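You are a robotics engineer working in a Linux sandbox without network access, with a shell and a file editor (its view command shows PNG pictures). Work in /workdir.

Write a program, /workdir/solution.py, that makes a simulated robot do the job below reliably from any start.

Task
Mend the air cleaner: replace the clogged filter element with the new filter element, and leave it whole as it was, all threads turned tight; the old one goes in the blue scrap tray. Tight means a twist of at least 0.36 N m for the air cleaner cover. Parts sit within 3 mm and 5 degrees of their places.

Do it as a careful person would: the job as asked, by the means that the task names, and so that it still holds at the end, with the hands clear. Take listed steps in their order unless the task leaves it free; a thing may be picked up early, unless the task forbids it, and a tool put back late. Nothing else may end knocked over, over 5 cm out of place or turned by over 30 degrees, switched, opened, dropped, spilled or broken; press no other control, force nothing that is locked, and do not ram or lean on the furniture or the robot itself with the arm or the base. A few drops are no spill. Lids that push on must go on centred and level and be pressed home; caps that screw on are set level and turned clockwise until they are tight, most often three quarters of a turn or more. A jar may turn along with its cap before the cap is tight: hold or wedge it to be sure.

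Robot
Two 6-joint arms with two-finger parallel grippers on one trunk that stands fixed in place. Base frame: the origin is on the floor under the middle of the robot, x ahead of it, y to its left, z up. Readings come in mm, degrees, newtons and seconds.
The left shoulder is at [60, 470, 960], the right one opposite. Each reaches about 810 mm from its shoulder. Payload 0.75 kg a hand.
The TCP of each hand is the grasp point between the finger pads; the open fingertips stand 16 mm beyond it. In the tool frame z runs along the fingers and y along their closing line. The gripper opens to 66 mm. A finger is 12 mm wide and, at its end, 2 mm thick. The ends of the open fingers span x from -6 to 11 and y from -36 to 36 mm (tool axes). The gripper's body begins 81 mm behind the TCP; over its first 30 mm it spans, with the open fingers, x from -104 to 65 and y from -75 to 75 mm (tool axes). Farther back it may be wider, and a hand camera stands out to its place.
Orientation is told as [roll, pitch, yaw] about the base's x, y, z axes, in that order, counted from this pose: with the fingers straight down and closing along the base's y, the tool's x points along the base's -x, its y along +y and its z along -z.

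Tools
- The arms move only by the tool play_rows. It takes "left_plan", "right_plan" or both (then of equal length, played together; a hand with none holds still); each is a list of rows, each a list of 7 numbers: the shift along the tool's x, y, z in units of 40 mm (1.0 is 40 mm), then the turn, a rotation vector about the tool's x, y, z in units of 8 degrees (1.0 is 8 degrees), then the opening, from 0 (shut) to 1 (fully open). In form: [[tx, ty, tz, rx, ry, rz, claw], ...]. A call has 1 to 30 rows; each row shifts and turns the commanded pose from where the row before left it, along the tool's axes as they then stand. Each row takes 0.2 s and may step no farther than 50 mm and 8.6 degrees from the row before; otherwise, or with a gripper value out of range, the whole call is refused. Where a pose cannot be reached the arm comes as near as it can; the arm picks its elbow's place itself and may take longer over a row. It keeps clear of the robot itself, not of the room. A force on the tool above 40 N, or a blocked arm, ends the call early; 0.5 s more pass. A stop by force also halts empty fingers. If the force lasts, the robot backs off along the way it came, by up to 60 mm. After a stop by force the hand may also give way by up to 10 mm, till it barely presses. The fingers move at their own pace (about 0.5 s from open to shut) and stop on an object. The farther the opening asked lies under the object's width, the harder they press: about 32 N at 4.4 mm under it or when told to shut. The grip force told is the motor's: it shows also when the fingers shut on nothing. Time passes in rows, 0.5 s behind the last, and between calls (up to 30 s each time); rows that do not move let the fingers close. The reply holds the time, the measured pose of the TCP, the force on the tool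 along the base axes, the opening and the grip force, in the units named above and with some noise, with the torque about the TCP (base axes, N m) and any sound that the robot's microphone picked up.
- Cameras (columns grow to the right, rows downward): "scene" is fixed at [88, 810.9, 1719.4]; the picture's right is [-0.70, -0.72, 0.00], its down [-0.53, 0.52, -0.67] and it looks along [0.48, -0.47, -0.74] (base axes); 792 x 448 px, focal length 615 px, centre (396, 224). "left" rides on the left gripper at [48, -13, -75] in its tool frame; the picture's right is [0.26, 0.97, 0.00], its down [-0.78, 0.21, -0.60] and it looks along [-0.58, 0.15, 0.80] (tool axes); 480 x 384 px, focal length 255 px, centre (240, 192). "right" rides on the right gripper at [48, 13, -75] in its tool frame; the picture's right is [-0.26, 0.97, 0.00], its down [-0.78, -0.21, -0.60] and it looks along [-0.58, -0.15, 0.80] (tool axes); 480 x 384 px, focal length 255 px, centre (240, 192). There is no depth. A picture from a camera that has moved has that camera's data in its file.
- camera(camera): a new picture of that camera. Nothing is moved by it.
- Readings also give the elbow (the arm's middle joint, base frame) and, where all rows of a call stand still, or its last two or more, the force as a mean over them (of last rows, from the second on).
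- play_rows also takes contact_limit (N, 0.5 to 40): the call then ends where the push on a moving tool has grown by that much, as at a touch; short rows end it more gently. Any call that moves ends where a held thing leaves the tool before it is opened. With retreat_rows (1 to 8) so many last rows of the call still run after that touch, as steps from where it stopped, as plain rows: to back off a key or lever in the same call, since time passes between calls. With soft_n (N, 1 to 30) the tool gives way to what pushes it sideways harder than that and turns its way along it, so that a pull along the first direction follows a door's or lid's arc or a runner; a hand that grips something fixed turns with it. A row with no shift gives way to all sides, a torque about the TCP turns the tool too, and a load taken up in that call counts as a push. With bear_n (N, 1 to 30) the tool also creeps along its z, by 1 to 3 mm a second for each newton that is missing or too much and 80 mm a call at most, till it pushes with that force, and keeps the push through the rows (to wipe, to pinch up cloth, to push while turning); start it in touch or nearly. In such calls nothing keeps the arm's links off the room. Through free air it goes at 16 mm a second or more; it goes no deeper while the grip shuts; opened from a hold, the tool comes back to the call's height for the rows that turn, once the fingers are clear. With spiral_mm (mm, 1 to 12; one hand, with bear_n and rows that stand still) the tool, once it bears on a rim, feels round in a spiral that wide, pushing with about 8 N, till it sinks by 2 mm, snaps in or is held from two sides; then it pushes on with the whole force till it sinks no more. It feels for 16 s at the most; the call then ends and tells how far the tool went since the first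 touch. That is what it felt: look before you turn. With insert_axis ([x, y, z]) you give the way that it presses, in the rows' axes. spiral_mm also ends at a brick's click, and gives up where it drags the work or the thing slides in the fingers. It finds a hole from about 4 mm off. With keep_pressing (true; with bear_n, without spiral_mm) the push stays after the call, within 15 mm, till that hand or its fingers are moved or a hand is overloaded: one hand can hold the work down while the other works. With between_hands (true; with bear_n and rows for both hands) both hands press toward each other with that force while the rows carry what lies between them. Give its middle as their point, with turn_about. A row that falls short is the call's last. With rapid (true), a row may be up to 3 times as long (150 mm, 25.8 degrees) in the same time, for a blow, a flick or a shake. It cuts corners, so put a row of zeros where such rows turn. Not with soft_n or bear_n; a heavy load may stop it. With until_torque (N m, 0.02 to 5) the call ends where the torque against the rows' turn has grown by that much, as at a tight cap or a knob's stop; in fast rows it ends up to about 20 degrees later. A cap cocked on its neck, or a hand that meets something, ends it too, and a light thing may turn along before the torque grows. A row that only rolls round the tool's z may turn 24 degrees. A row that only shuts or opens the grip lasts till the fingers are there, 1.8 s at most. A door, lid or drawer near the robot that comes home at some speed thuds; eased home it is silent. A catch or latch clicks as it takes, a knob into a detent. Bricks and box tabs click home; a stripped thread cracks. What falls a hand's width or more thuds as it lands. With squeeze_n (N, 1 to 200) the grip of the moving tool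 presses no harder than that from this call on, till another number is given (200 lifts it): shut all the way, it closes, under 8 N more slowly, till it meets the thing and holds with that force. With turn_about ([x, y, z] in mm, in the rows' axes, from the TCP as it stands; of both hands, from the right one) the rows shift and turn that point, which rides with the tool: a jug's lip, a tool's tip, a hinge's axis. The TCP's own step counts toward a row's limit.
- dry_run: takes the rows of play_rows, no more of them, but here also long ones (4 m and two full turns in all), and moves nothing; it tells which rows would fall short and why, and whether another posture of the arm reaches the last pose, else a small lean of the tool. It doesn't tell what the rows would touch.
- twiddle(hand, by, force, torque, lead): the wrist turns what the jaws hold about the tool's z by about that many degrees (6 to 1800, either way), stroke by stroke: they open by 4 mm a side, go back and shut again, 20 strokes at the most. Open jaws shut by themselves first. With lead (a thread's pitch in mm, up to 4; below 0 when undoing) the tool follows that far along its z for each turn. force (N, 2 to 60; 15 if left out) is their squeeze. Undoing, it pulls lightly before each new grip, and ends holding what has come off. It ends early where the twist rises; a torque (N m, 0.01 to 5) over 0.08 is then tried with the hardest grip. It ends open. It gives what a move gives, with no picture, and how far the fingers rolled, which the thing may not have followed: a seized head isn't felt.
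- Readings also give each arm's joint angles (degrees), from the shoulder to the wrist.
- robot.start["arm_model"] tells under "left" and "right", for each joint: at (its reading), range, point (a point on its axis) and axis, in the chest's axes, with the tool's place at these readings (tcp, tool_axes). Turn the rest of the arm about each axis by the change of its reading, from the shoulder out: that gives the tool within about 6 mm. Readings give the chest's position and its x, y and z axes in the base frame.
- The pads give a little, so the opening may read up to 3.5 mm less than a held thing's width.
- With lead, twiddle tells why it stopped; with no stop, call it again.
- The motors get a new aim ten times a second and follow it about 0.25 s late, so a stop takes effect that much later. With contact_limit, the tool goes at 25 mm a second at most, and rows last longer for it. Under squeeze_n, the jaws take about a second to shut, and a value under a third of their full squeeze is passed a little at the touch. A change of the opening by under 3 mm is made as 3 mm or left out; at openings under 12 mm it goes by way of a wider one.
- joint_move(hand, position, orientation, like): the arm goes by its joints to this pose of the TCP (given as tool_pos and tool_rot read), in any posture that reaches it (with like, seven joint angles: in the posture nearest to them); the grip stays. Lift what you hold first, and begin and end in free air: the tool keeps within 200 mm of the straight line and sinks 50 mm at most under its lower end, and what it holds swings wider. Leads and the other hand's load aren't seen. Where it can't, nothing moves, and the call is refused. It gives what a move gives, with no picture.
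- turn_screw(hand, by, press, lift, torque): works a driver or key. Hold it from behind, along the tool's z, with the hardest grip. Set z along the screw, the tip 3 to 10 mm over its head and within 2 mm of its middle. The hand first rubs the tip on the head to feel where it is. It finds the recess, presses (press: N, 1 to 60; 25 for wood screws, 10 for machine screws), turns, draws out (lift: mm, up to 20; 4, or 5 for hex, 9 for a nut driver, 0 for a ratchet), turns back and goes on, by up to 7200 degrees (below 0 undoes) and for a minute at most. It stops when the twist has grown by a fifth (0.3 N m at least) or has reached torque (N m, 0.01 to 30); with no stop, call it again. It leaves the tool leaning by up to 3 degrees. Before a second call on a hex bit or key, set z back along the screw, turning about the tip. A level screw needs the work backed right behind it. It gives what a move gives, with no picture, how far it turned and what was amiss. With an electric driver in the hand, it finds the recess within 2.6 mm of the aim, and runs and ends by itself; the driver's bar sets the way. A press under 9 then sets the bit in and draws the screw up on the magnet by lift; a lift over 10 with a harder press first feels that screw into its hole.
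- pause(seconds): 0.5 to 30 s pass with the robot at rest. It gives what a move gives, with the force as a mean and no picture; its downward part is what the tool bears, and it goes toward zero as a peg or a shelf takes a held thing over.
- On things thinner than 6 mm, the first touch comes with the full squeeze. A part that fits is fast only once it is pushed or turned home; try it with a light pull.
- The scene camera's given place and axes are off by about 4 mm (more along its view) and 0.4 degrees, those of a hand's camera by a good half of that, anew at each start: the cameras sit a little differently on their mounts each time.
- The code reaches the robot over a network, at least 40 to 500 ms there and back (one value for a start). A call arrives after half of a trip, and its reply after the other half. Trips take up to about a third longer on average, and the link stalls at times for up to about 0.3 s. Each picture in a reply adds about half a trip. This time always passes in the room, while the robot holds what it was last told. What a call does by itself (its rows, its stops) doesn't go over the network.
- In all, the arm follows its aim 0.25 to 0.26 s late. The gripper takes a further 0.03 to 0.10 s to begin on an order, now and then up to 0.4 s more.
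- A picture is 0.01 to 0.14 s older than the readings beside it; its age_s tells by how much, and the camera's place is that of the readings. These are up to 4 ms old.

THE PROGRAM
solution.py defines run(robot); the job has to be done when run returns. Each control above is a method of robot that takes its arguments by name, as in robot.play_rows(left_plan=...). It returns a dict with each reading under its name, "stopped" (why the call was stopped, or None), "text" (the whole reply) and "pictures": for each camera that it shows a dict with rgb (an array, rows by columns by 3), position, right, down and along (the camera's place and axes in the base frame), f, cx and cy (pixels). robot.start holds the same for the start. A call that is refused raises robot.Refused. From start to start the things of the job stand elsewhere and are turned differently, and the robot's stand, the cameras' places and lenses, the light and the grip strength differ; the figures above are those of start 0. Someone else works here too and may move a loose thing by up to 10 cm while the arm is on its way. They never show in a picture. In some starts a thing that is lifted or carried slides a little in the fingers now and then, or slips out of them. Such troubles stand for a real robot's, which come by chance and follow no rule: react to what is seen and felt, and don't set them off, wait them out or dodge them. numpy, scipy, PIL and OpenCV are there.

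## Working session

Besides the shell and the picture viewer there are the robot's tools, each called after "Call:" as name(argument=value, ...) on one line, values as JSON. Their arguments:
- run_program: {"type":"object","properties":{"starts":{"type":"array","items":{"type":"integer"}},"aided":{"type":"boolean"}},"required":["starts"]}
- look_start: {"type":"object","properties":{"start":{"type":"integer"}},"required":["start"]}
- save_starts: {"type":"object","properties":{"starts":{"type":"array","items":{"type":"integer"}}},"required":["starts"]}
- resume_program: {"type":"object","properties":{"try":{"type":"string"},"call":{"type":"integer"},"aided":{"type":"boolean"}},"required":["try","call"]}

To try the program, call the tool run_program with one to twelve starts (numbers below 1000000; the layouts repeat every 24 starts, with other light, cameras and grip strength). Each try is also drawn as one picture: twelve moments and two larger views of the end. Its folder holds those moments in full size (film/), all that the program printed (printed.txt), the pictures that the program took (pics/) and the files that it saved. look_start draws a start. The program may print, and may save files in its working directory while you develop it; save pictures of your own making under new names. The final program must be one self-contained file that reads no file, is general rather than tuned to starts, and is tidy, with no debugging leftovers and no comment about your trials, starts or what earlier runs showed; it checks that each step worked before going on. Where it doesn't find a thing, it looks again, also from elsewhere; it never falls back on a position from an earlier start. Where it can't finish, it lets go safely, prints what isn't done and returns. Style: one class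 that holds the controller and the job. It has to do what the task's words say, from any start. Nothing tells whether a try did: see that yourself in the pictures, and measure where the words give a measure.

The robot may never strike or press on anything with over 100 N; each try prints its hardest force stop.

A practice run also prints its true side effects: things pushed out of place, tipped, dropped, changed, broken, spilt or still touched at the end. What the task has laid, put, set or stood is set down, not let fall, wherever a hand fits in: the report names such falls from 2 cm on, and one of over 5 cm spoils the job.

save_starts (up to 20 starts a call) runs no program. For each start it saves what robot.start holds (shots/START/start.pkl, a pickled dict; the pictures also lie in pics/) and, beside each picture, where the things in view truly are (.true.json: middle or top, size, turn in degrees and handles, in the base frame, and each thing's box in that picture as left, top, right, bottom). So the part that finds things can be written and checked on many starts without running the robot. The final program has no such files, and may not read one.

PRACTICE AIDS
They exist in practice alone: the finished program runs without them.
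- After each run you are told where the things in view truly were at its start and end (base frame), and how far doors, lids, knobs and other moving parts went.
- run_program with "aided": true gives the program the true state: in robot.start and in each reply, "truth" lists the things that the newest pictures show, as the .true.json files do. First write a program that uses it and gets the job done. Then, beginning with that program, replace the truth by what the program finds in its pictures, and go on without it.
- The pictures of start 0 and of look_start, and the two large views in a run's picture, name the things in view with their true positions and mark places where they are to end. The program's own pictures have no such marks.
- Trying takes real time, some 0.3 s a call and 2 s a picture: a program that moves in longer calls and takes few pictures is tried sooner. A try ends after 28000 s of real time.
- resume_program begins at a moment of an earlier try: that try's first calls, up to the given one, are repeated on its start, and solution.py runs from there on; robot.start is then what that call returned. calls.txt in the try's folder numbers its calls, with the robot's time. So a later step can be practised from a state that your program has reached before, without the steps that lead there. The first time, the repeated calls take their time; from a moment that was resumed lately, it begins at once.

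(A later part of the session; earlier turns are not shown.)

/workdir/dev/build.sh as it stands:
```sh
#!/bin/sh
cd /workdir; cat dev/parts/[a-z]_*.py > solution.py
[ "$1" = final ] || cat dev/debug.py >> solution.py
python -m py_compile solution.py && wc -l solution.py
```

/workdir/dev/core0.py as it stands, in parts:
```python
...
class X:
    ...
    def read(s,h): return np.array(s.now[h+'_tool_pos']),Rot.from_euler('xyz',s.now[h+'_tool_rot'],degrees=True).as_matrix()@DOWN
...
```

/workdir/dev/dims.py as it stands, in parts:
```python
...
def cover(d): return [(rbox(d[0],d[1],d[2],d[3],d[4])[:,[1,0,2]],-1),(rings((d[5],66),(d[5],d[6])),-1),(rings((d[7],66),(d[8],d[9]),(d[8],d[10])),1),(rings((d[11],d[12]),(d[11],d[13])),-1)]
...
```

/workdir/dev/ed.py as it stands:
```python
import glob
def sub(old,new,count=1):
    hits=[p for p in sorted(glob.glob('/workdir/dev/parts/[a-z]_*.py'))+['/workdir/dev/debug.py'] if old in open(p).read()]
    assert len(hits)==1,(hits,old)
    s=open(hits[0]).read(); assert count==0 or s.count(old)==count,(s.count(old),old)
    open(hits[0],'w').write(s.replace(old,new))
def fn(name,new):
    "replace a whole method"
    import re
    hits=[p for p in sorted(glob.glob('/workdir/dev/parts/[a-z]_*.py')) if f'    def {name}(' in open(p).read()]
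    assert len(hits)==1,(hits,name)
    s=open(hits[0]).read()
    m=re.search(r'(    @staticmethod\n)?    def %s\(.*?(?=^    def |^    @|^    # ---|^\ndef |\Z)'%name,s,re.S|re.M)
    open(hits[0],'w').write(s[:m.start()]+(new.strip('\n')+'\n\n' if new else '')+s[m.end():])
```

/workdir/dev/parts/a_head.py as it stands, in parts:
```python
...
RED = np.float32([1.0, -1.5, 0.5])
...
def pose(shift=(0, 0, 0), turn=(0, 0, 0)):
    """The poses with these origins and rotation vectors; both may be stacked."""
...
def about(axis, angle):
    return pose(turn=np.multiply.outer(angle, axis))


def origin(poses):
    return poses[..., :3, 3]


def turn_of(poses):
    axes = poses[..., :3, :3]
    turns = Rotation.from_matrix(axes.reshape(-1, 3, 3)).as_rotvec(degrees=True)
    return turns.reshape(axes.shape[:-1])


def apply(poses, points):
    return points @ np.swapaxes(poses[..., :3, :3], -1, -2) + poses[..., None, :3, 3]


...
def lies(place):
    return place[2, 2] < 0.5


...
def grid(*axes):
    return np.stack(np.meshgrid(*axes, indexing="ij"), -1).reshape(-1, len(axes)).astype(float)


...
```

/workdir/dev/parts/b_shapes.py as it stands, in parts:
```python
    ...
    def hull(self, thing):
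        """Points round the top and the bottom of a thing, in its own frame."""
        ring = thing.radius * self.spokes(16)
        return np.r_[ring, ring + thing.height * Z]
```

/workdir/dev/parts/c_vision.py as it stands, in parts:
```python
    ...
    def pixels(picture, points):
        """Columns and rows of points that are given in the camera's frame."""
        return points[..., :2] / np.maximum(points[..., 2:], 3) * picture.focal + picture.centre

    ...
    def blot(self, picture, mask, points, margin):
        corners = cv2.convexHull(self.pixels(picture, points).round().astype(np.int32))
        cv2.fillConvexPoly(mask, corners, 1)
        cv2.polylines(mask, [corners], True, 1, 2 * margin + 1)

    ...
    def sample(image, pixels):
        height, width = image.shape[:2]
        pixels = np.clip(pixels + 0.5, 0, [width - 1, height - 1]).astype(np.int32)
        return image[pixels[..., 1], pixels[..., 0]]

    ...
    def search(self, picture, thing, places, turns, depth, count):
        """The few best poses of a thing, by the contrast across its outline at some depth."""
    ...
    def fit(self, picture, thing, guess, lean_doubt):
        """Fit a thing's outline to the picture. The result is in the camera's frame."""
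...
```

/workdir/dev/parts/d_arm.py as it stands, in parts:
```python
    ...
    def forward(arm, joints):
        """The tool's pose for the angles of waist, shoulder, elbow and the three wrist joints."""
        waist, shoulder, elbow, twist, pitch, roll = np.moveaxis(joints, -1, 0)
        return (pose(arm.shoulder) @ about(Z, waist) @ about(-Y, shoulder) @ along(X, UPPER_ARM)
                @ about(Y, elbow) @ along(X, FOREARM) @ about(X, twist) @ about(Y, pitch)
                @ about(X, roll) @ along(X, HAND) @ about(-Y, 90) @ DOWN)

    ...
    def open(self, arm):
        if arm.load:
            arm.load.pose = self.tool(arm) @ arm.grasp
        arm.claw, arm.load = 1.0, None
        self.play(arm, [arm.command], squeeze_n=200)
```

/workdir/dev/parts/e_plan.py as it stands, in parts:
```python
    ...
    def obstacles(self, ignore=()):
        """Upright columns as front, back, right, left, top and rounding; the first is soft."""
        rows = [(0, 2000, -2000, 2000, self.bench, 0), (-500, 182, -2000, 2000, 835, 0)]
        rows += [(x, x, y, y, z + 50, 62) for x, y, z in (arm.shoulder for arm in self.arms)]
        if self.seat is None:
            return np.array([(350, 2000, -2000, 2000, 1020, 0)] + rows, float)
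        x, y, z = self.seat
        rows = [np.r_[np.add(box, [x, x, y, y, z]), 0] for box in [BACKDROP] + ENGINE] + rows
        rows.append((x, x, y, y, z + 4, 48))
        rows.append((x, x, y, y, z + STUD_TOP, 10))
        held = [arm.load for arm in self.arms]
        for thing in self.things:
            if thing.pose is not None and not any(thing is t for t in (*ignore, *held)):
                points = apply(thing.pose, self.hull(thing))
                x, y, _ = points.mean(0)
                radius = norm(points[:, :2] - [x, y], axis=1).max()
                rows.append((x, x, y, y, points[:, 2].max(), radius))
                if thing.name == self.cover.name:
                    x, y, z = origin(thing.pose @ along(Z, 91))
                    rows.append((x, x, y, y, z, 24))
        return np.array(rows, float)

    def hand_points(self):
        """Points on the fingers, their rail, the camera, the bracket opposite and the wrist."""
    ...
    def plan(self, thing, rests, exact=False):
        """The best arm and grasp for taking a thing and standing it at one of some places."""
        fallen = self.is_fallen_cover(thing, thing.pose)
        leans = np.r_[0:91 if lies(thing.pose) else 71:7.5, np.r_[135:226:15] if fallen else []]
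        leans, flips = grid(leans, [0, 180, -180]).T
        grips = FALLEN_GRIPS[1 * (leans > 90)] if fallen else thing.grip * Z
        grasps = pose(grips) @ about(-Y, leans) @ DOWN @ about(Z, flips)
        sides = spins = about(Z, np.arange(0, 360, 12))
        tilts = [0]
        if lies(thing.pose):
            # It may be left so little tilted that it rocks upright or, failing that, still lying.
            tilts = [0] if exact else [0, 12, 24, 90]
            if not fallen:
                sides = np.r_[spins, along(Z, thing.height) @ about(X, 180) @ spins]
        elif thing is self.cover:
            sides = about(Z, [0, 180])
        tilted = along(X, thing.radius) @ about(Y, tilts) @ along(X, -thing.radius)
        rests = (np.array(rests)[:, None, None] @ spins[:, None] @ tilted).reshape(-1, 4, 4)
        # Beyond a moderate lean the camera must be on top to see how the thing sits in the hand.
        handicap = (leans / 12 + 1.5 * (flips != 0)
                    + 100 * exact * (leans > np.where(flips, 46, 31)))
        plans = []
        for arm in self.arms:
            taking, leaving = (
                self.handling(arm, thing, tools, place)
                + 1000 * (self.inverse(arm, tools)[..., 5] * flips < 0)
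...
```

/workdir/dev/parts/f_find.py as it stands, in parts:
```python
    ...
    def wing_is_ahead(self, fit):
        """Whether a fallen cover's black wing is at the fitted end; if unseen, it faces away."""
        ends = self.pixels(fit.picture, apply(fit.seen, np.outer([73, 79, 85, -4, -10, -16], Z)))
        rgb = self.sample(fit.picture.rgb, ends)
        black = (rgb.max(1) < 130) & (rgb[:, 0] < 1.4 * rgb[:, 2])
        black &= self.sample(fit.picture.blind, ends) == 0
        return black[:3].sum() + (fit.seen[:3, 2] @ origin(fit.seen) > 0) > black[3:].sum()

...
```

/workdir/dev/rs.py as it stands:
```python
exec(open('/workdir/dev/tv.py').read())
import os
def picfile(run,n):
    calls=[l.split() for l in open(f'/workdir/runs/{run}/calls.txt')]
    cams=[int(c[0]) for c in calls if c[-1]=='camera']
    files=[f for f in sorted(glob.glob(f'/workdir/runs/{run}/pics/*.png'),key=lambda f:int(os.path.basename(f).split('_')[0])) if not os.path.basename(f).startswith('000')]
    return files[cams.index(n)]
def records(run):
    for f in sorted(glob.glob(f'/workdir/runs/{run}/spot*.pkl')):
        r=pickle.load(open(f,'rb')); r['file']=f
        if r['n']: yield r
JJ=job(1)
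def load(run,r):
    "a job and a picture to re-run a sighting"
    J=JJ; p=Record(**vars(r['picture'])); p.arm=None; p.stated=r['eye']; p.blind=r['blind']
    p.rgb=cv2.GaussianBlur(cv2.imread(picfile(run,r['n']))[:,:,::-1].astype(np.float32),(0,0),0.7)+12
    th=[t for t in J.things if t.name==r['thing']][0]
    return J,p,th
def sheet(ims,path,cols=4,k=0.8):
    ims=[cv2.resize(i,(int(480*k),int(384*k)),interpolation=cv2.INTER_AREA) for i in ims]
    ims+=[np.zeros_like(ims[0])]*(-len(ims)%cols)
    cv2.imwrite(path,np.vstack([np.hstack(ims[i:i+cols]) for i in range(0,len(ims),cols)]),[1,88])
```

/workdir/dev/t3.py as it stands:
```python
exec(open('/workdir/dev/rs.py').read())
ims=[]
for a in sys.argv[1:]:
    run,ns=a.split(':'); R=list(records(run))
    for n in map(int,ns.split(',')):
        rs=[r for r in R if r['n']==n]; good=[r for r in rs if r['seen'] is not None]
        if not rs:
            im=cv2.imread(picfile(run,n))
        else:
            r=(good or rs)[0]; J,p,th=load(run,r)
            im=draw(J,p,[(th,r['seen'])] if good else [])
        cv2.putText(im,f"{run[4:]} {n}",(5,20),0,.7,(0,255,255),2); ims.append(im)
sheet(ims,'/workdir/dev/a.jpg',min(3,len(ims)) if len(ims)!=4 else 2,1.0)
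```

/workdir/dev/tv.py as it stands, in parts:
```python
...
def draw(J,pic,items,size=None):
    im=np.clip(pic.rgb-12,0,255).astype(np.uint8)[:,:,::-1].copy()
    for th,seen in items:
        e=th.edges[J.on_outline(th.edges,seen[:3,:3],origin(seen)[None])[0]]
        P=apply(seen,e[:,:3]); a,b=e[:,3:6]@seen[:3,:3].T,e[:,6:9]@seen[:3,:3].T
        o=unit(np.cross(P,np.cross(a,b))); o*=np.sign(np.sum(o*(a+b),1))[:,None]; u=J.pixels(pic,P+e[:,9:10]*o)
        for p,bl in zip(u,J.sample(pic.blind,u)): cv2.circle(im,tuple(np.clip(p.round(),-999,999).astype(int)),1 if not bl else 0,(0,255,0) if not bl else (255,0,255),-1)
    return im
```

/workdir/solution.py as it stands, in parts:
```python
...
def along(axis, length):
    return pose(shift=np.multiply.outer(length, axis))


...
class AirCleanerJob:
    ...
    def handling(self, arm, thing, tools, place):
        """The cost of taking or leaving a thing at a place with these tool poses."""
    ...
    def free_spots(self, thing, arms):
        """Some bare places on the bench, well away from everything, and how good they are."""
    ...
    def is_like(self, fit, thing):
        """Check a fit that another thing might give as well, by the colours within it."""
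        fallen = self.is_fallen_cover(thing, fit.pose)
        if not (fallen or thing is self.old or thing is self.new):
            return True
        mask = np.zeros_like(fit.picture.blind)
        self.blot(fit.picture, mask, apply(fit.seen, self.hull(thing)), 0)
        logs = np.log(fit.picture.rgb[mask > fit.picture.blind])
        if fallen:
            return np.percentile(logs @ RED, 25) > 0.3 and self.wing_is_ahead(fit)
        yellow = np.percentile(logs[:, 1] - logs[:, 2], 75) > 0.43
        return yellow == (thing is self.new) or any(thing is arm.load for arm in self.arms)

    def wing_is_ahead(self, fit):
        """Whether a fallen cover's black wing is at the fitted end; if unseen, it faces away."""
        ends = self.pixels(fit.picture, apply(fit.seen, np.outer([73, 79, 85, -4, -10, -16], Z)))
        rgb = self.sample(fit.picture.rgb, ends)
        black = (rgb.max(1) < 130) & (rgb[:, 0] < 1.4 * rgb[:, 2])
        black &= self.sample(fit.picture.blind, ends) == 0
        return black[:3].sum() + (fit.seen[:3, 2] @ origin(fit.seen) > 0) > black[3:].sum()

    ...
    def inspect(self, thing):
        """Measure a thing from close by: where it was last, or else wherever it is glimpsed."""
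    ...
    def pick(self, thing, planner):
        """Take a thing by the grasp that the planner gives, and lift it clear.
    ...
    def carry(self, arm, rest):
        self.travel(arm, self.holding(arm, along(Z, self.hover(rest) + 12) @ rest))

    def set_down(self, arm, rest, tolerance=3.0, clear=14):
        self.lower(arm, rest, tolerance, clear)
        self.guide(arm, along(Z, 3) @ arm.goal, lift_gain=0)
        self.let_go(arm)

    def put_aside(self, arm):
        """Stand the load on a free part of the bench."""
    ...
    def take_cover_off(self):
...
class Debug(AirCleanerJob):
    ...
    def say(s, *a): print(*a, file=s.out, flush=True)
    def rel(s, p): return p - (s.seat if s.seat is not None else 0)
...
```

View /workdir/dev/a.jpg

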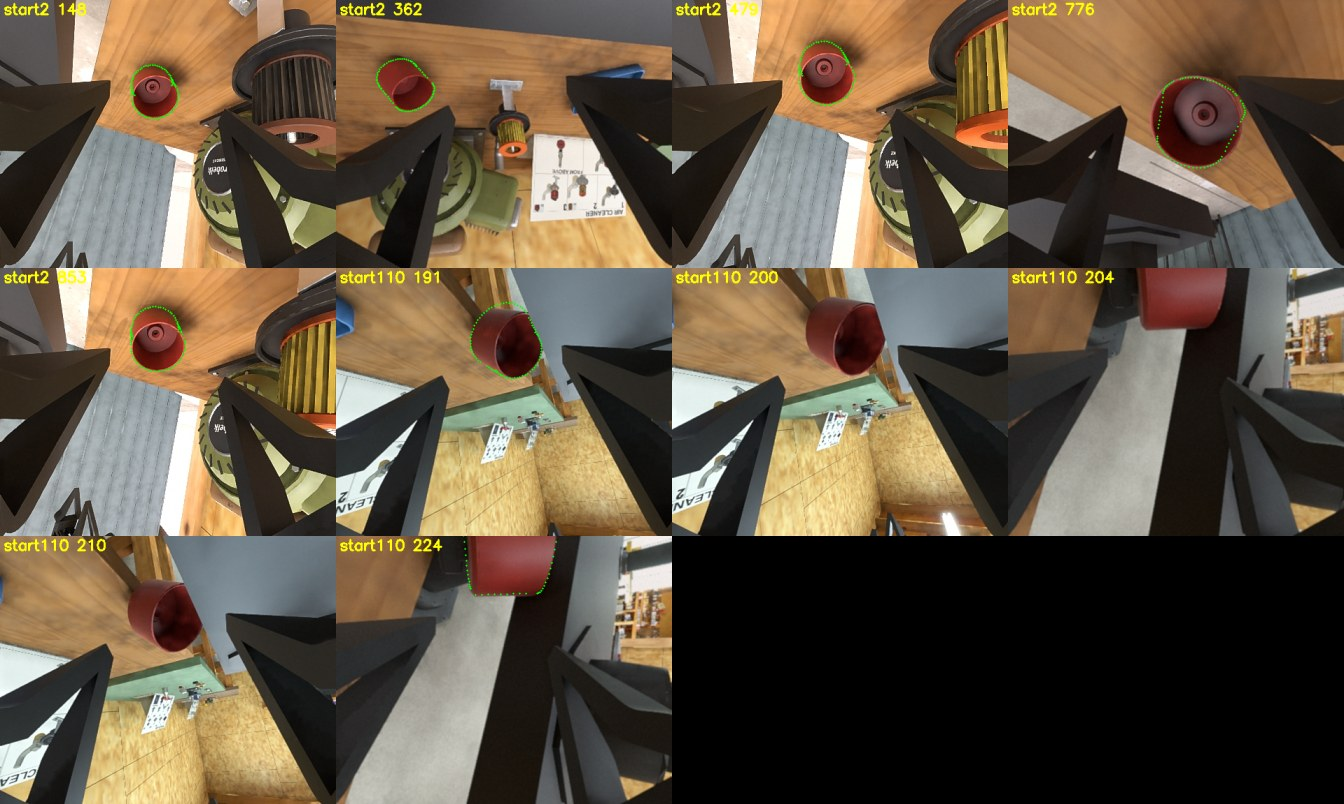

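```bash
cd /workdir/dev; cat > t12.py <<'E'
exec(open('/workdir/dev/rs.py').read())
import re
run='022_start2'; R=list(records(run))
cal=[l for l in open(f'/workdir/runs/{run}/out.txt') if l.startswith('CAL')][-1]
seat=np.array(re.search(r'\[([^]]*)\]',cal).group(1).split(),float)
for n in (148,595,774,776,848):
    r=next((r for r in R if r['n']==n and r['thing']=='cover'),None)
    if r is None: continue
    J,p,th=load(run,r); J.seat=seat; J.bench=seat[2]-113
    g=pose(seat+[-45.8,-189.3,-40.7])@about(Z,-88)@about(Y,141)
    span=np.arange(-12,13,4)
    for guess in J.search(p,th,origin(g)+grid(span,span,[-8,0,8]),pose(turn=turn_of(g))[None],4,1):
        f=J.fit(p,th,guess,4)
        if not f: print(n,'no fit'); continue
        mask=np.zeros_like(p.blind); J.blot(p,mask,apply(f.seen,J.hull(th)),0); L=np.log(p.rgb[mask>p.blind])@RED
        ends=J.pixels(p,apply(f.seen,np.outer([73,79,85,-4,-10,-16],Z)))
        print(n,origin(f.pose)-seat,f.pose[:3,2]*10,'m %.2f s %.2f'%(f.match,f.shown),np.percentile(L,[10,25,50])*10,J.wing_is_ahead(f),J.sample(p.rgb,ends).astype(int).tolist())
E
python t12.py
```

```text
148 [ -45.3 -189.9  -41.1] [ 0.2 -6.2 -7.8] m 0.92 s 0.92 [4.1 5.3 6.1] True [[148, 80, 76], [169, 95, 91], [161, 97, 93], [113, 62, 58], [111, 61, 58], [83, 27, 22]]
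595 [ -49.7 -191.   -39.4] [ 0.3 -6.2 -7.8] m 1.00 s 0.89 [5.6 8.  8.9] True [[166, 61, 51], [168, 60, 52], [167, 60, 50], [144, 48, 41], [157, 53, 46], [214, 146, 110]]
774 [ -51.  -190.4  -39.1] [ 0.2 -6.3 -7.8] m 1.00 s 0.47 [6.5 8.4 9. ] True [[158, 57, 49], [159, 58, 49], [158, 56, 47], [141, 49, 42], [191, 127, 103], [190, 138, 88]]
776 [ -50.1 -193.   -38.5] [ 0.5 -6.1 -7.9] m 0.79 s 0.71 [2.8 3.4 5.4] False [[79, 42, 41], [100, 50, 48], [105, 62, 61], [106, 80, 82], [80, 58, 60], [41, 22, 21]]
848 [ -48.  -189.8  -42.1] [ 0.4 -6.1 -7.9] m 1.00 s 0.80 [5.3 7.9 8.9] True [[140, 52, 44], [141, 52, 44], [139, 50, 42], [123, 42, 36], [124, 43, 40], [159, 111, 80]]
```

```bash
cd /workdir/dev; cat > e3.py <<'E'
from ed import *
sub("""black = (rgb.max(1) < 130) & (rgb[:, 0] < 1.4 * rgb[:, 2])""","""black = (rgb.max(1) < 130) & (np.log(rgb) @ RED < 0.17)""")
sub("np.percentile(logs @ RED, 25) > 0.3 and","np.percentile(logs @ RED, 25) > 0.24 and")
E
PYTHONPATH=. python e3.py; python t12.py | cut -c1-90; cat > topple2_dbg.py <<'E'


# ---- lays the cover on its side again and again, to practise standing it up (practice only)
class Topple(Debug):
    def lay(s):
        arm = s.near; s.pick(s.cover, s.plan_cover); thing = arm.load
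        s.round += 1; rng = np.random.default_rng(int(s.seat.sum() * 10) + s.round)
        spots = [pose([s.seat[0] + 30, s.seat[1] + d * arm.side, s.bench]) for d in (430, 380)] if arm.side > 0 else []
        for spot in spots + [p for p, _ in s.free_spots(thing, [arm])]:
            if norm(origin(spot) - origin(s.tray.pose)) < 170 or abs(spot[1, 3]) > 540: continue
            tilt = along(X, thing.radius) @ about(Y, rng.choice([50, 58, 66, 80])) @ along(X, -thing.radius)
            spins = about(Z, np.arange(0, 360, 15))
            rests = (spot @ spins[:, None] @ along(X, -45) @ tilt @ spins).reshape(-1, 4, 4)
            ok = np.flatnonzero(s.handling(arm, thing, rests @ inv(arm.grasp), spot) < 25)
            if len(ok):
                rest = rests[rng.choice(ok)]
                s.carry(arm, rest); s.set_down(arm, rest); thing.lost = True; thing.pose = spot
                s.say('STEP LAID', thing.name, rest[:3, 2]); print('laid', s.readings['clock']); return
        s.put_aside(arm)
    def stand(s):
        if s.cover.lost: s.inspect(s.cover); print('  seen', s.rel(origin(s.cover.pose)), s.cover.pose[:3, 2])
        s.take_cover_off(); print('  stood', s.readings['clock'])
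    def take_stock(s):
        super().take_stock(); s.round = 0
        s.steps[1:] = [s.take_cover_off] + [s.lay, s.stand] * 2 + [s.clear_hands]
    def survey(s):
        s.surveys = getattr(s, 'surveys', 0) + 1
        if s.surveys > 3: raise KeyError('too many surveys')
        return super().survey()
    def plan_relay(s, *a):
        say, s.say = s.say, lambda *a: None
        try: p = super().plan_relay(*a)
        finally: del s.say
        s.say('PLAN relay', p.arm.name, 'cost %.0f' % p.cost, 'grasp', origin(inv(p.grasp)), inv(p.grasp)[:3, 2], 'to', s.rel(origin(p.rest)), p.rest[:3, 2]); return p


def run(robot):
    job = Topple(robot)
    try:
        job.run()
    except Exception:
        job.say(traceback.format_exc()); print(traceback.format_exc()[-100:])
E
./build.sh; cat topple2_dbg.py >> ../solution.py
```

```text
148 [ -45.3 -189.9  -41.1] [ 0.2 -6.2 -7.8] m 0.92 s 0.92 [4.1 5.3 6.1] True [[148, 80, 76
595 [ -49.7 -191.   -39.4] [ 0.3 -6.2 -7.8] m 1.00 s 0.89 [5.6 8.  8.9] True [[166, 61, 51
774 [ -51.  -190.4  -39.1] [ 0.2 -6.3 -7.8] m 1.00 s 0.47 [6.5 8.4 9. ] True [[158, 57, 49
776 [ -50.1 -193.   -38.5] [ 0.5 -6.1 -7.9] m 0.79 s 0.71 [2.8 3.4 5.4] True [[79, 42, 41]
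848 [ -48.  -189.8  -42.1] [ 0.4 -6.1 -7.9] m 1.00 s 0.80 [5.3 7.9 8.9] True [[140, 52, 44
1383 solution.py
```

Call:
run_program(starts=[1,2,3,4,6,10])

```text
start 1: the program ran to its end; ended at 1223 s after 449 calls; force stops 0; side effects: intake cover on the floor; picture: runs/027_start1/film.png
truly, at the start (base frame, mm): new filter element middle [288.0, -180.0, 771.0], turned -71.0 degrees; air cleaner cover middle [370.0, 40.0, 900.0], turned -90.0 degrees; intake scrap top [454.0, 310.0, 744.0], turned -120.0 degrees; blue scrap tray middle [454.0, 310.0, 755.0], turned -120.0 degrees
truly, at the end (base frame, mm): new filter element middle [288.0, -180.0, 771.0], turned -71.0 degrees; clogged filter element middle [370.0, 40.0, 883.0], turned -90.0 degrees; intake scrap top [454.0, 309.0, 744.0], turned -121.0 degrees; blue scrap tray middle [454.0, 309.0, 755.0], turned -121.0 degrees
laid 256.6
  seen [ 72.2 415.2 -70.3] [-0.9 -0.5  0. ]
Setback: no hand can get at the cover.
  seen [ 75.3 419.  -72.1] [-0.8 -0.5  0. ]
  stood 415.4
laid 465.3
Setback: the cover is nowhere to be seen.
Setback: the cover is nowhere to be seen.
Setback: the cover is nowhere to be seen.
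any surveys')
                      ^^^^^^^^^^^^^^^^^^^^^^^^^^^^^^^^^^
KeyError: 'too many surveys'

start 2: the program ran to its end; ended at 567 s after 464 calls; force stops 0; side effects: none; picture: runs/027_start2/film.png
truly, at the start (base frame, mm): new filter element middle [511.0, -83.0, 771.0], turned 1.0 degrees; air cleaner cover middle [370.0, -160.0, 900.0], turned -90.0 degrees; intake scrap top [343.0, 94.0, 744.0], turned -71.0 degrees; blue scrap tray middle [343.0, 94.0, 755.0], turned -71.0 degrees
truly, at the end (base frame, mm): new filter element middle [511.0, -83.0, 771.0], turned 1.0 degrees; air cleaner cover middle [317.0, -319.0, 784.0], turned 34.0 degrees; clogged filter element middle [370.0, -160.0, 883.0], turned -90.0 degrees
laid 247.7
  seen [ -42.9 -141.3  -73.1] [ 0.2 -1.  -0. ]
  stood 356.5
laid 397.6
  seen [ -48.3 -169.8  -48.3] [-0.3  0.8 -0.6]
  stood 564.2
Done: the new element is in, the cover tight, the old element in the tray.

start 3: the program ran to its end; ended at 869 s after 319 calls; force stops 0; side effects: intake cover on the floor; picture: runs/027_start3/film.png
truly, at the start (base frame, mm): new filter element middle [384.0, 112.0, 771.0], turned 146.0 degrees; air cleaner cover middle [420.0, 40.0, 900.0], turned -90.0 degrees; intake scrap top [389.0, 274.0, 744.0], turned -60.0 degrees; blue scrap tray middle [389.0, 274.0, 755.0], turned -60.0 degrees
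truly, at the end (base frame, mm): new filter element middle [384.0, 112.0, 771.0], turned 146.0 degrees; clogged filter element middle [420.0, 40.0, 883.0], turned -90.0 degrees; intake scrap top [389.0, 274.0, 744.0], turned -60.0 degrees; blue scrap tray middle [389.0, 274.0, 755.0], turned -60.0 degrees
laid 254.2
  seen [126.  346.9 -40.9] [-0.3 -0.6 -0.8]
Setback: the cover is nowhere to be seen.
Setback: the cover is nowhere to be seen.
any surveys')
                      ^^^^^^^^^^^^^^^^^^^^^^^^^^^^^^^^^^
KeyError: 'too many surveys'

start 4: the program ran to its end; ended at 639 s after 427 calls; force stops 0; side effects: none; picture: runs/027_start4/film.png
truly, at the start (base frame, mm): new filter element middle [546.0, -169.0, 771.0], turned 18.0 degrees; air cleaner cover middle [470.0, 90.0, 900.0], turned -90.0 degrees; intake scrap top [448.0, 364.0, 744.0], turned -108.0 degrees; blue scrap tray middle [448.0, 364.0, 755.0], turned -108.0 degrees
truly, at the end (base frame, mm): air cleaner cover middle [380.0, 199.0, 784.0], turned 168.0 degrees; clogged filter element middle [470.0, 90.0, 883.0], turned -90.0 degrees; intake scrap top [448.0, 364.0, 744.0], turned -108.0 degrees; blue scrap tray middle [448.0, 364.0, 755.0], turned -108.0 degrees
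laid 292.4
  seen [-77.9  86.9 -72.8] [0.3 1.  0. ]
  stood 422.8
laid 481.4
  seen [-55.2 107.8 -72.9] [-0.6 -0.8  0. ]
  stood 635.1
Done: the new element is in, the cover tight, the old element in the tray.

start 6: the program ran to its end; ended at 969 s after 530 calls; force stops 0; side effects: none; picture: runs/027_start6/film.png
truly, at the start (base frame, mm): new filter element middle [364.0, -117.0, 771.0], turned -116.0 degrees; air cleaner cover middle [320.0, 90.0, 900.0], turned -90.0 degrees; intake scrap top [439.0, 373.0, 744.0], turned -65.0 degrees; blue scrap tray middle [439.0, 373.0, 755.0], turned -65.0 degrees
truly, at the end (base frame, mm): new filter element middle [364.0, -117.0, 771.0], turned -116.0 degrees; air cleaner cover middle [280.0, 238.0, 784.0], turned 144.0 degrees; clogged filter element middle [320.0, 90.0, 883.0], turned -90.0 degrees; intake scrap top [439.0, 373.0, 744.0], turned -65.0 degrees; blue scrap tray middle [439.0, 373.0, 755.0], turned -65.0 degrees
laid 251.0
  seen [-38.6 129.8 -75.3] [ 0.  1. -0.]
  stood 371.0
laid 419.7
  seen [-98.2 116.2 -73.5] [0.1 1.  0. ]
Setback: no hand can get at the cover.
  seen [-98.6 116.7 -73.5] [0.1 1.  0. ]
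Setback: the cover could not be gripped.
  seen [-97.4 115.9 -75.4] [0.1 1.  0. ]
Setback: the cover could not be gripped.
Setback: the cover could not be gripped.
  seen [-87.9 110.1 -86. ] [0.  1.  0.1]
Setback: no hand can get at the cover.
  seen [-97.9 116.5 -74.2] [0.1 1.  0. ]
Setback: no hand can get at the cover.
  seen [-97.8 116.5 -73.8] [0.1 1.  0. ]
  stood 965.4
Done: the new element is in, the cover tight, the old element in the tray.

start 10: the program ran to its end; ended at 548 s after 307 calls; force stops 0; side effects: none; picture: runs/027_start10/film.png
truly, at the start (base frame, mm): new filter element middle [373.0, -243.0, 771.0], turned 169.0 degrees; air cleaner cover middle [370.0, -10.0, 900.0], turned -90.0 degrees; intake scrap top [375.0, 172.0, 744.0], turned -85.0 degrees; blue scrap tray middle [375.0, 172.0, 755.0], turned -85.0 degrees
truly, at the end (base frame, mm): new filter element middle [373.0, -241.0, 771.0], turned 167.0 degrees; air cleaner cover middle [275.0, -452.0, 780.0], turned 86.0 degrees; clogged filter element middle [370.0, -10.0, 883.0], turned -90.0 degrees; intake scrap top [375.0, 172.0, 744.0], turned -85.0 degrees
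laid 290.9
  seen [ -57.8 -268.2  -38.5] [-0.4 -0.5 -0.8]
Setback: the right arm was stopped: right hand out of reach, approached as far as the arm can: row 2 (row 2: the arm would meet the robot's body; short by 4.0 mm and 0.0 degrees).
Setback: the right arm was stopped: right hand out of reach, approached as far as the arm can: row 2 (row 2: the arm would meet the robot's body; short by 4.0 mm and 0.0 degrees).
Setback: the right arm was stopped: right hand out of reach, approached as far as the arm can: row 2 (row 2: the arm would meet the robot's body; short by 4.0 mm and 0.0 degrees).
Setback: the right arm was stopped: right hand out of reach, approached as far as the arm can: row 1 (row 1: the arm would meet the robot's body; short by 5.0 mm and 0.0 degrees).
Setback: the right arm was stopped: right hand out of reach, approached as far as the arm can: row 1 (row 1: the arm would meet the robot's body; short by 6.0 mm and 1.0 degrees).
Setback: the right arm was stopped: right hand out of reach, approached as far as the arm can: row 2 (row 2: the arm would meet the robot's body; short by 4.0 mm and 0.0 degrees).
Setback: the right arm was stopped: right hand out of reach, approached as far as the arm can: row 1 (row 1: the arm would meet the robot's body; short by 3.0 mm and 0.0 degrees).
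Setback: the right arm was stopped: right hand out of reach, approached as far as the arm can: row 1 (row 1: the arm would meet the robot's body; short by 4.0 mm and 0.0 degrees).
Setback: the right arm was stopped: right hand out of reach, approached as far as the arm can: row 1 (row 1: the arm would meet the robot's body; short by 5.0 mm and 0.0 degrees).
Setback: the right arm was stopped: right hand out of reach, approached as far as the arm can: row 1 (row 1: the arm would meet the robot's body; short by 5.0 mm and 0.0 degrees).
Not done: stand, lay
```

```bash
cd /workdir/runs; f() { sed -E 's/err \[[^]]*\] trim \[[^]]*\]//; s/ Tz [-0-9.]*//; s/ sd \[.*//; s/ top \[[^]]*\]//; s/ +/ /g' | cut -c1-170; }; echo "== 3"; awk '/LAID/{f=1} f' 027_start3/out.txt | grep -E "^(PLAN|HOLD|TOUCH|STEP|SEE.*\[)|shut|thud|open" | head -16 | f; echo "== 10"; awk '/LAID/{f=1} f' 027_start10/out.txt | grep -E "^(PLAN|HOLD|TOUCH|STEP|SEE.*\[)|shut|thud|short" | head -16 | f; grep -m1 -A3 "^LAG.*" <(awk '/LAID/{f=1} f' 027_start10/out.txt) | cut -c1-130; echo "== 6"; awk '/LAID/{f++} f>1' 027_start6/out.txt | grep -E "^(PLAN|HOLD|TOUCH|STEP|SEE.*\[)|shut|thud|short" | head -20 | f
```

```text
== 3
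STEP LAID cover [-0. -0.8 0.5]
SEE 191 cover [ 85.8 351.8 -65.8] tilt [ 55.7 -13.2] yaw 149 m 0.74 s 0.74
SEE 191 cover [127.9 360.4 -44.7] tilt [-17.3 -32.5] yaw 60 m 1.00 s 1.00
SEE 193 cover [126. 346.9 -40.9] tilt [-15.3 -32.3] yaw 58 m 1.00 s 0.98
PLAN relay left cost 62 grasp [-0. 40. 4.] [ 0.7 -0. 0.7] to [-113.1 474.6 -72. ] [-1. 0.2 0. ]
SEE 195 cover [126.1 346.3 -40.4] tilt [-14.3 -32.6] yaw 49 m 0.91 s 0.75
SEE 199 cover [126. 346.4 -40.2] tilt [-14.6 -32.7] yaw 48 m 0.90 s 0.64
 206 l shut/pick/take_cover_off/stand t294 [ 87.6 341.4 -29.7] j7 122 F [-0.3, 0.8, 2.7] w 3.4 24.7
HOLD False [-0. 40. 4.] change [ 0. 0. 0. 0. -0. 0.]
HOLD False [-0. 40. 4.] change [ 0. 0. 0. 0. -0. 0.]
TOUCH -4.0
 232 l open/let_go/set_down/pick/take_cover t324 [-124.1 438.1 -77.1] j7 5 F [1.4, 0.6, 0.4] w 65.9 0.1 heard: thud, thud
SEE 246 cover [ 26.9 44.7 -225.7] tilt [0.1 0.6] yaw 110 m 0.67 s 0.65
SEE 248 cover [ 71.4 -176.1 -85.4] tilt [ 0.3 -0.2] yaw 115 m 0.71 s 0.42
SEE 256 cover [ 5.6 56.5 -222.9] tilt [ 0.2 -1.8] yaw 95 m 0.72 s 0.64
STEP stand
== 10
STEP LAID cover [-0.4 0.7 0.6]
SEE 161 cover [ -57.8 -268.2 -38.5] tilt [-22.3 -28. ] yaw 53 m 0.98 s 0.68
PLAN relay right cost 59 grasp [ 0. 40. 4.] [0.7 0. 0.7] to [ -63. -447.7 -72. ] [-1. 0. 0.]
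SEE 163 cover [-101. -321.8 -46.8] tilt [36. 44.5] yaw 130 m 0.71 s 0.40
SEE 165 cover [ -57.7 -268.7 -38.1] tilt [-21.9 -28.1] yaw 55 m 1.00 s 1.00
PLAN relay right cost 59 grasp [ 0. 40. 4.] [0.7 0. 0.7] to [ -63. -447.7 -72. ] [-1. 0. 0.]
SEE 167 cover [ -58.4 -269. -38.2] tilt [-22.2 -28.4] yaw 60 m 1.00 s 0.68
SEE 172 cover [ -58.6 -269. -37.4] tilt [-22.3 -28.2] yaw 68 m 1.00 s 0.57
 179 r shut/pick/take_cover_off/stand t329 [ -27.8 -295.4 -42. ] j7 -29 F [-0.9, -1.2, 5.6] w 3.1 32.9
HOLD False [ 0. 40. 4.] change [ 0. 0. 0. -0. -0. -0.]
HOLD False [ 0. 40. 4.] change [ 0. 0. 0. -0. -0. -0.]
TOUCH 3.8
SEE 209 cover [ -55.6 -445.1 -72.2] tilt [-57.1 4.4] yaw -122 m 0.81 s 0.81
PLAN relay right cost 17 grasp [ 0. 0. 88.] [ 1. 0. -0.] to [ -39.8 -387.3 -104.5] [-0.2 0.1 1. ]
SEE 211 cover [ -56.3 -446.1 -70.3] tilt [-57.1 4.3] yaw -92 m 1.00 s 0.54
SEE 215 cover [ -56.5 -445.8 -70.2] tilt [-57.1 4.2] yaw -98 m 1.00 s 0.51
LAG [ 0.  0.  0.  0.  0. -0.] rows 2 joints [36.5, 2.4, 0.0, 148.9, -30.1, 47.7, -122.0] "t hand out of reach, approached as far a
     [  36.1   75.6  138.3  -30.6   47.4 -122. ]
     [  35.7   74.8  138.7  -31.1   46.3 -121.6]
  217 r slide/approach/pick/take_cover_off t392 [-142.8 -421.9  -34.5] err [-0. -0. -0. -0.  0. -0.] trim [0. 0. 0.] j7 -120 F [0.
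== 6
STEP LAID cover [0.2 0.8 0.5]
SEE 314 cover [-98.2 116.2 -73.5] tilt [ 6.2 57. ] yaw 166 m 0.89 s 0.55
PLAN relay left cost 17 grasp [-0. 0. 88.] [ 0.9 0. -0.4] to [ -22. 428.7 -113. ] [0. 0. 1.]
SEE 318 cover [-96.4 115.4 -76.4] tilt [ 6.3 56.9] yaw -178 m 0.67 s 0.67
PLAN relay left cost 15 grasp [ 0. 0. 88.] [ 0.9 0. -0.5] to [ -22. 428.7 -113. ] [0. 0. 1.]
SEE 322 cover [-97.4 115.8 -75.6] tilt [ 6.4 56.9] yaw -174 m 0.69 s 0.69
SEE 322 cover [-97.6 115.9 -75.3] tilt [ 6.3 56.9] yaw 95 m 0.68 s 0.68
PLAN relay left cost 16 grasp [-0. 0. 88.] [ 0.8 0. -0.6] to [ -22. 428.7 -113. ] [0. 0. 1.]
SEE 326 cover [-85.7 100.2 -93. ] tilt [ 3.1 57.2] yaw 170 m 0.67 s 0.67
PLAN relay left cost 122 grasp [ 0. 0. 88.] [ 1. 0. -0.1] to [ -22. 428.7 -113. ] [0. 0. 1.]
STEP stand
SEE 328 cover [-88.9 103.6 -86.7] tilt [ 2.9 57.1] yaw 11 m 0.65 s 0.65
SEE 328 cover [-98.6 116.7 -73.5] tilt [ 6.8 56.9] yaw -5 m 0.71 s 0.71
PLAN relay left cost 16 grasp [ 0. 0. 88.] [ 0.9 0. -0.5] to [ -22. 428.7 -113. ] [0. 0. 1.]
SEE 332 cover [-97.3 115.9 -75.2] tilt [ 6.3 56.9] yaw 176 m 0.67 s 0.67
SEE 332 cover [-92.3 112.5 -81.6] tilt [ 5. 57.] yaw 167 m 0.64 s 0.64
PLAN relay left cost 16 grasp [ 0. 0. 88.] [ 0.9 0. -0.5] to [ -22. 428.7 -113. ] [0. 0. 1.]
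SEE 336 cover [-97.4 115.7 -75.6] tilt [ 6.5 56.9] yaw 177 m 0.68 s 0.68
SEE 336 cover [-97.4 115.6 -75.6] tilt [ 6.4 56.9] yaw 140 m 0.68 s 0.68
PLAN relay left cost 16 grasp [-0. 0. 88.] [ 0.9 0. -0.4] to [ -22. 428.7 -113. ] [0. 0. 1.]
```

```bash
cd /workdir/dev; cat > t10.py <<'E'
exec(open('/workdir/dev/rs.py').read())
J=JJ; arm=J.arms[1]
for j in ([36.1,75.6,138.3,-30.6,47.4,-122.],[35.7,74.8,138.7,-31.1,46.3,-121.6]):
    t=J.forward(arm,np.array(j)); P=apply(t,J.hand_points())
    print(origin(t), t[:3,2], t[:3,0])
    r=norm(P[:,:2]-[60,-470],axis=1); i=np.argsort(r)[:3]; print(np.c_[r[i],P[i]])
    low=P[P[:,2]<870]; print(low[np.argsort(low[:,0])[:3]])
E
python t10.py; cat > e4.py <<'E'
from ed import *
sub("""        sides = spins = about(Z, np.arange(0, 360, 12))
        tilts = [0]
""","""        sides = spins = about(Z, np.arange(0, 360, 12))
        tilts = np.array([0, 12, 24, 90] if lies(thing.pose) and not exact else [0])
""")
sub("""        if lies(thing.pose):
            # It may be left so little tilted that it rocks upright or, failing that, still lying.
            tilts = [0] if exact else [0, 12, 24, 90]
            if not fallen:
                sides = np.r_[spins, along(Z, thing.height) @ about(X, 180) @ spins]
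        elif thing is self.cover:
            sides = about(Z, [0, 180])
        tilted = along(X, thing.radius) @ about(Y, tilts) @ along(X, -thing.radius)
""","""        if thing is self.cover and not fallen:
            sides = about(Z, [0, 180])
        elif lies(thing.pose) and not fallen:
            sides = np.r_[spins, along(Z, thing.height) @ about(X, 180) @ spins]
        # What lies may be left so little tilted that it rocks upright or, failing that, lying.
        tilts = np.array([0, 12, 24, 90] if lies(thing.pose) and not exact else [0])
        middle, angles = thing.height / 2, np.radians(tilts)
        tilted = (along(Z, thing.radius * np.sin(angles) + middle * np.cos(angles))
                  @ about(Y, tilts) @ along(Z, -middle))
""")
sub("""        sides = spins = about(Z, np.arange(0, 360, 12))
        tilts = np.array([0, 12, 24, 90] if lies(thing.pose) and not exact else [0])
""","""        sides = spins = about(Z, np.arange(0, 360, 12))
""")
E
PYTHONPATH=. python e4.py; python t3.py 027_start6:314,318,322,326 027_start3:214,229 2>&1 | tail -1; grep -B1 "^HOLD" ../runs/027_start3/out.txt | tail -5 | cut -c1-40
```

```text
[ 236.  -434.4  811.3] [ 0.  -0.5 -0.9] [ 1.   0.1 -0. ]
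[[  83.5  117.4 -409.4  931. ]
 [  86.8  131.9 -421.3  905.9]
 [ 117.6  129.3 -375.   882.4]]
[[ 205.  -332.8  844.5]
 [ 207.  -368.4  864.8]
 [ 212.9 -376.7  848. ]]
[ 235.  -436.2  807.3] [ 0.  -0.5 -0.9] [ 1.  0. -0.]
[[  81.7  116.8 -411.3  927.3]
 [  85.2  131.2 -423.2  902.2]
 [ 115.7  128.6 -376.8  878.8]]
[[ 204.2 -334.7  840.7]
 [ 206.2 -370.3  861. ]
 [ 212.  -378.5  844.1]]
ValueError: 214 is not in list
SEE 215 cover none
HOLD False [-0. 40.  4.] change [ 0.  0.
--
SEE 222 cover none
HOLD False [-0. 40.  4.] change [ 0.  0.
```

View /workdir/dev/a.jpg

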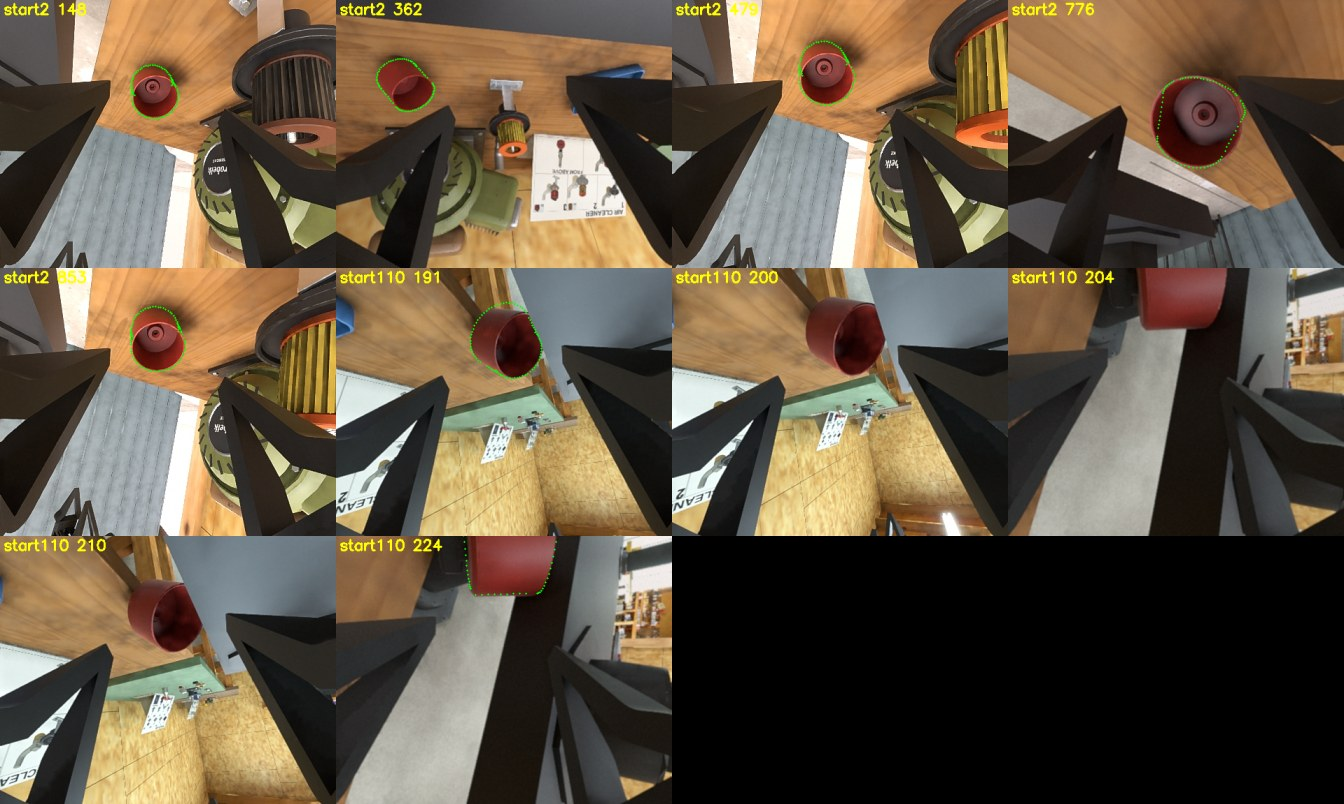

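```bash
cd /workdir/dev; cat > e5.py <<'E'
from ed import *
sub("(-500, 182, -2000, 2000, 835, 0)","(-500, 200, -2000, 2000, 840, 0)")
sub("z + 50, 62)","z + 50, 78)")
E
PYTHONPATH=. python e5.py; sed -i 's/e=th.edges\[J.on_outline(th.edges,/E=th.fallen_edges if th.name=="cover" and lies(pic.stated@seen) else th.edges; e=E[J.on_outline(E,/' tv.py; sed -i 's/else 2,1.0)/else 2,0.75)/' t3.py; rm a.jpg; python t3.py 027_start6:314,318,326 027_start3:215,222 027_start10:209 2>&1 | tail -1; ls a.jpg
```

```text
a.jpg
```

View /workdir/dev/a.jpg

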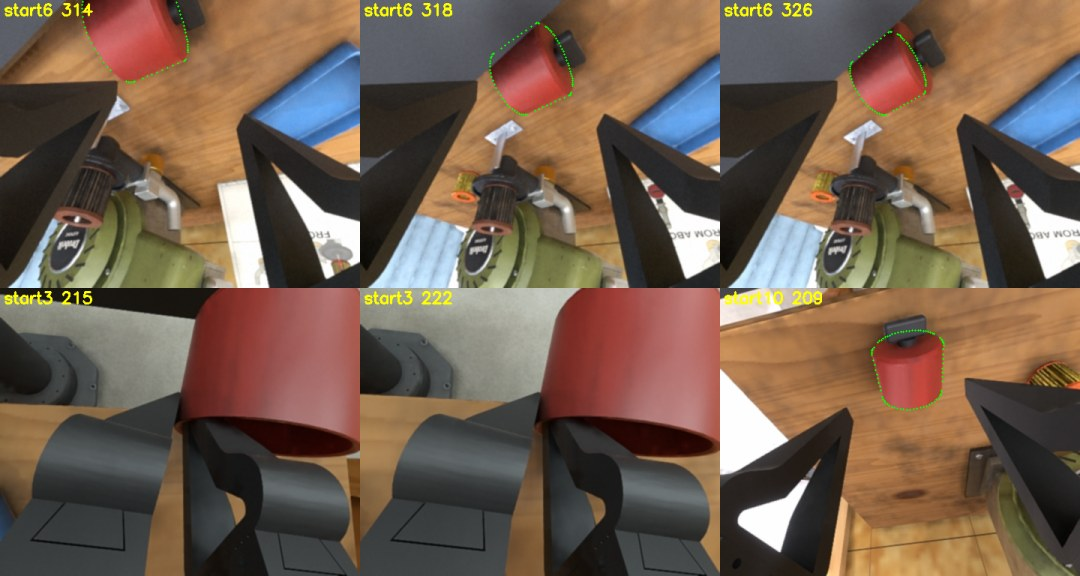

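```bash
cd /workdir; dev/build.sh; cat dev/topple2_dbg.py >> solution.py
```

```text
1383 solution.py
```

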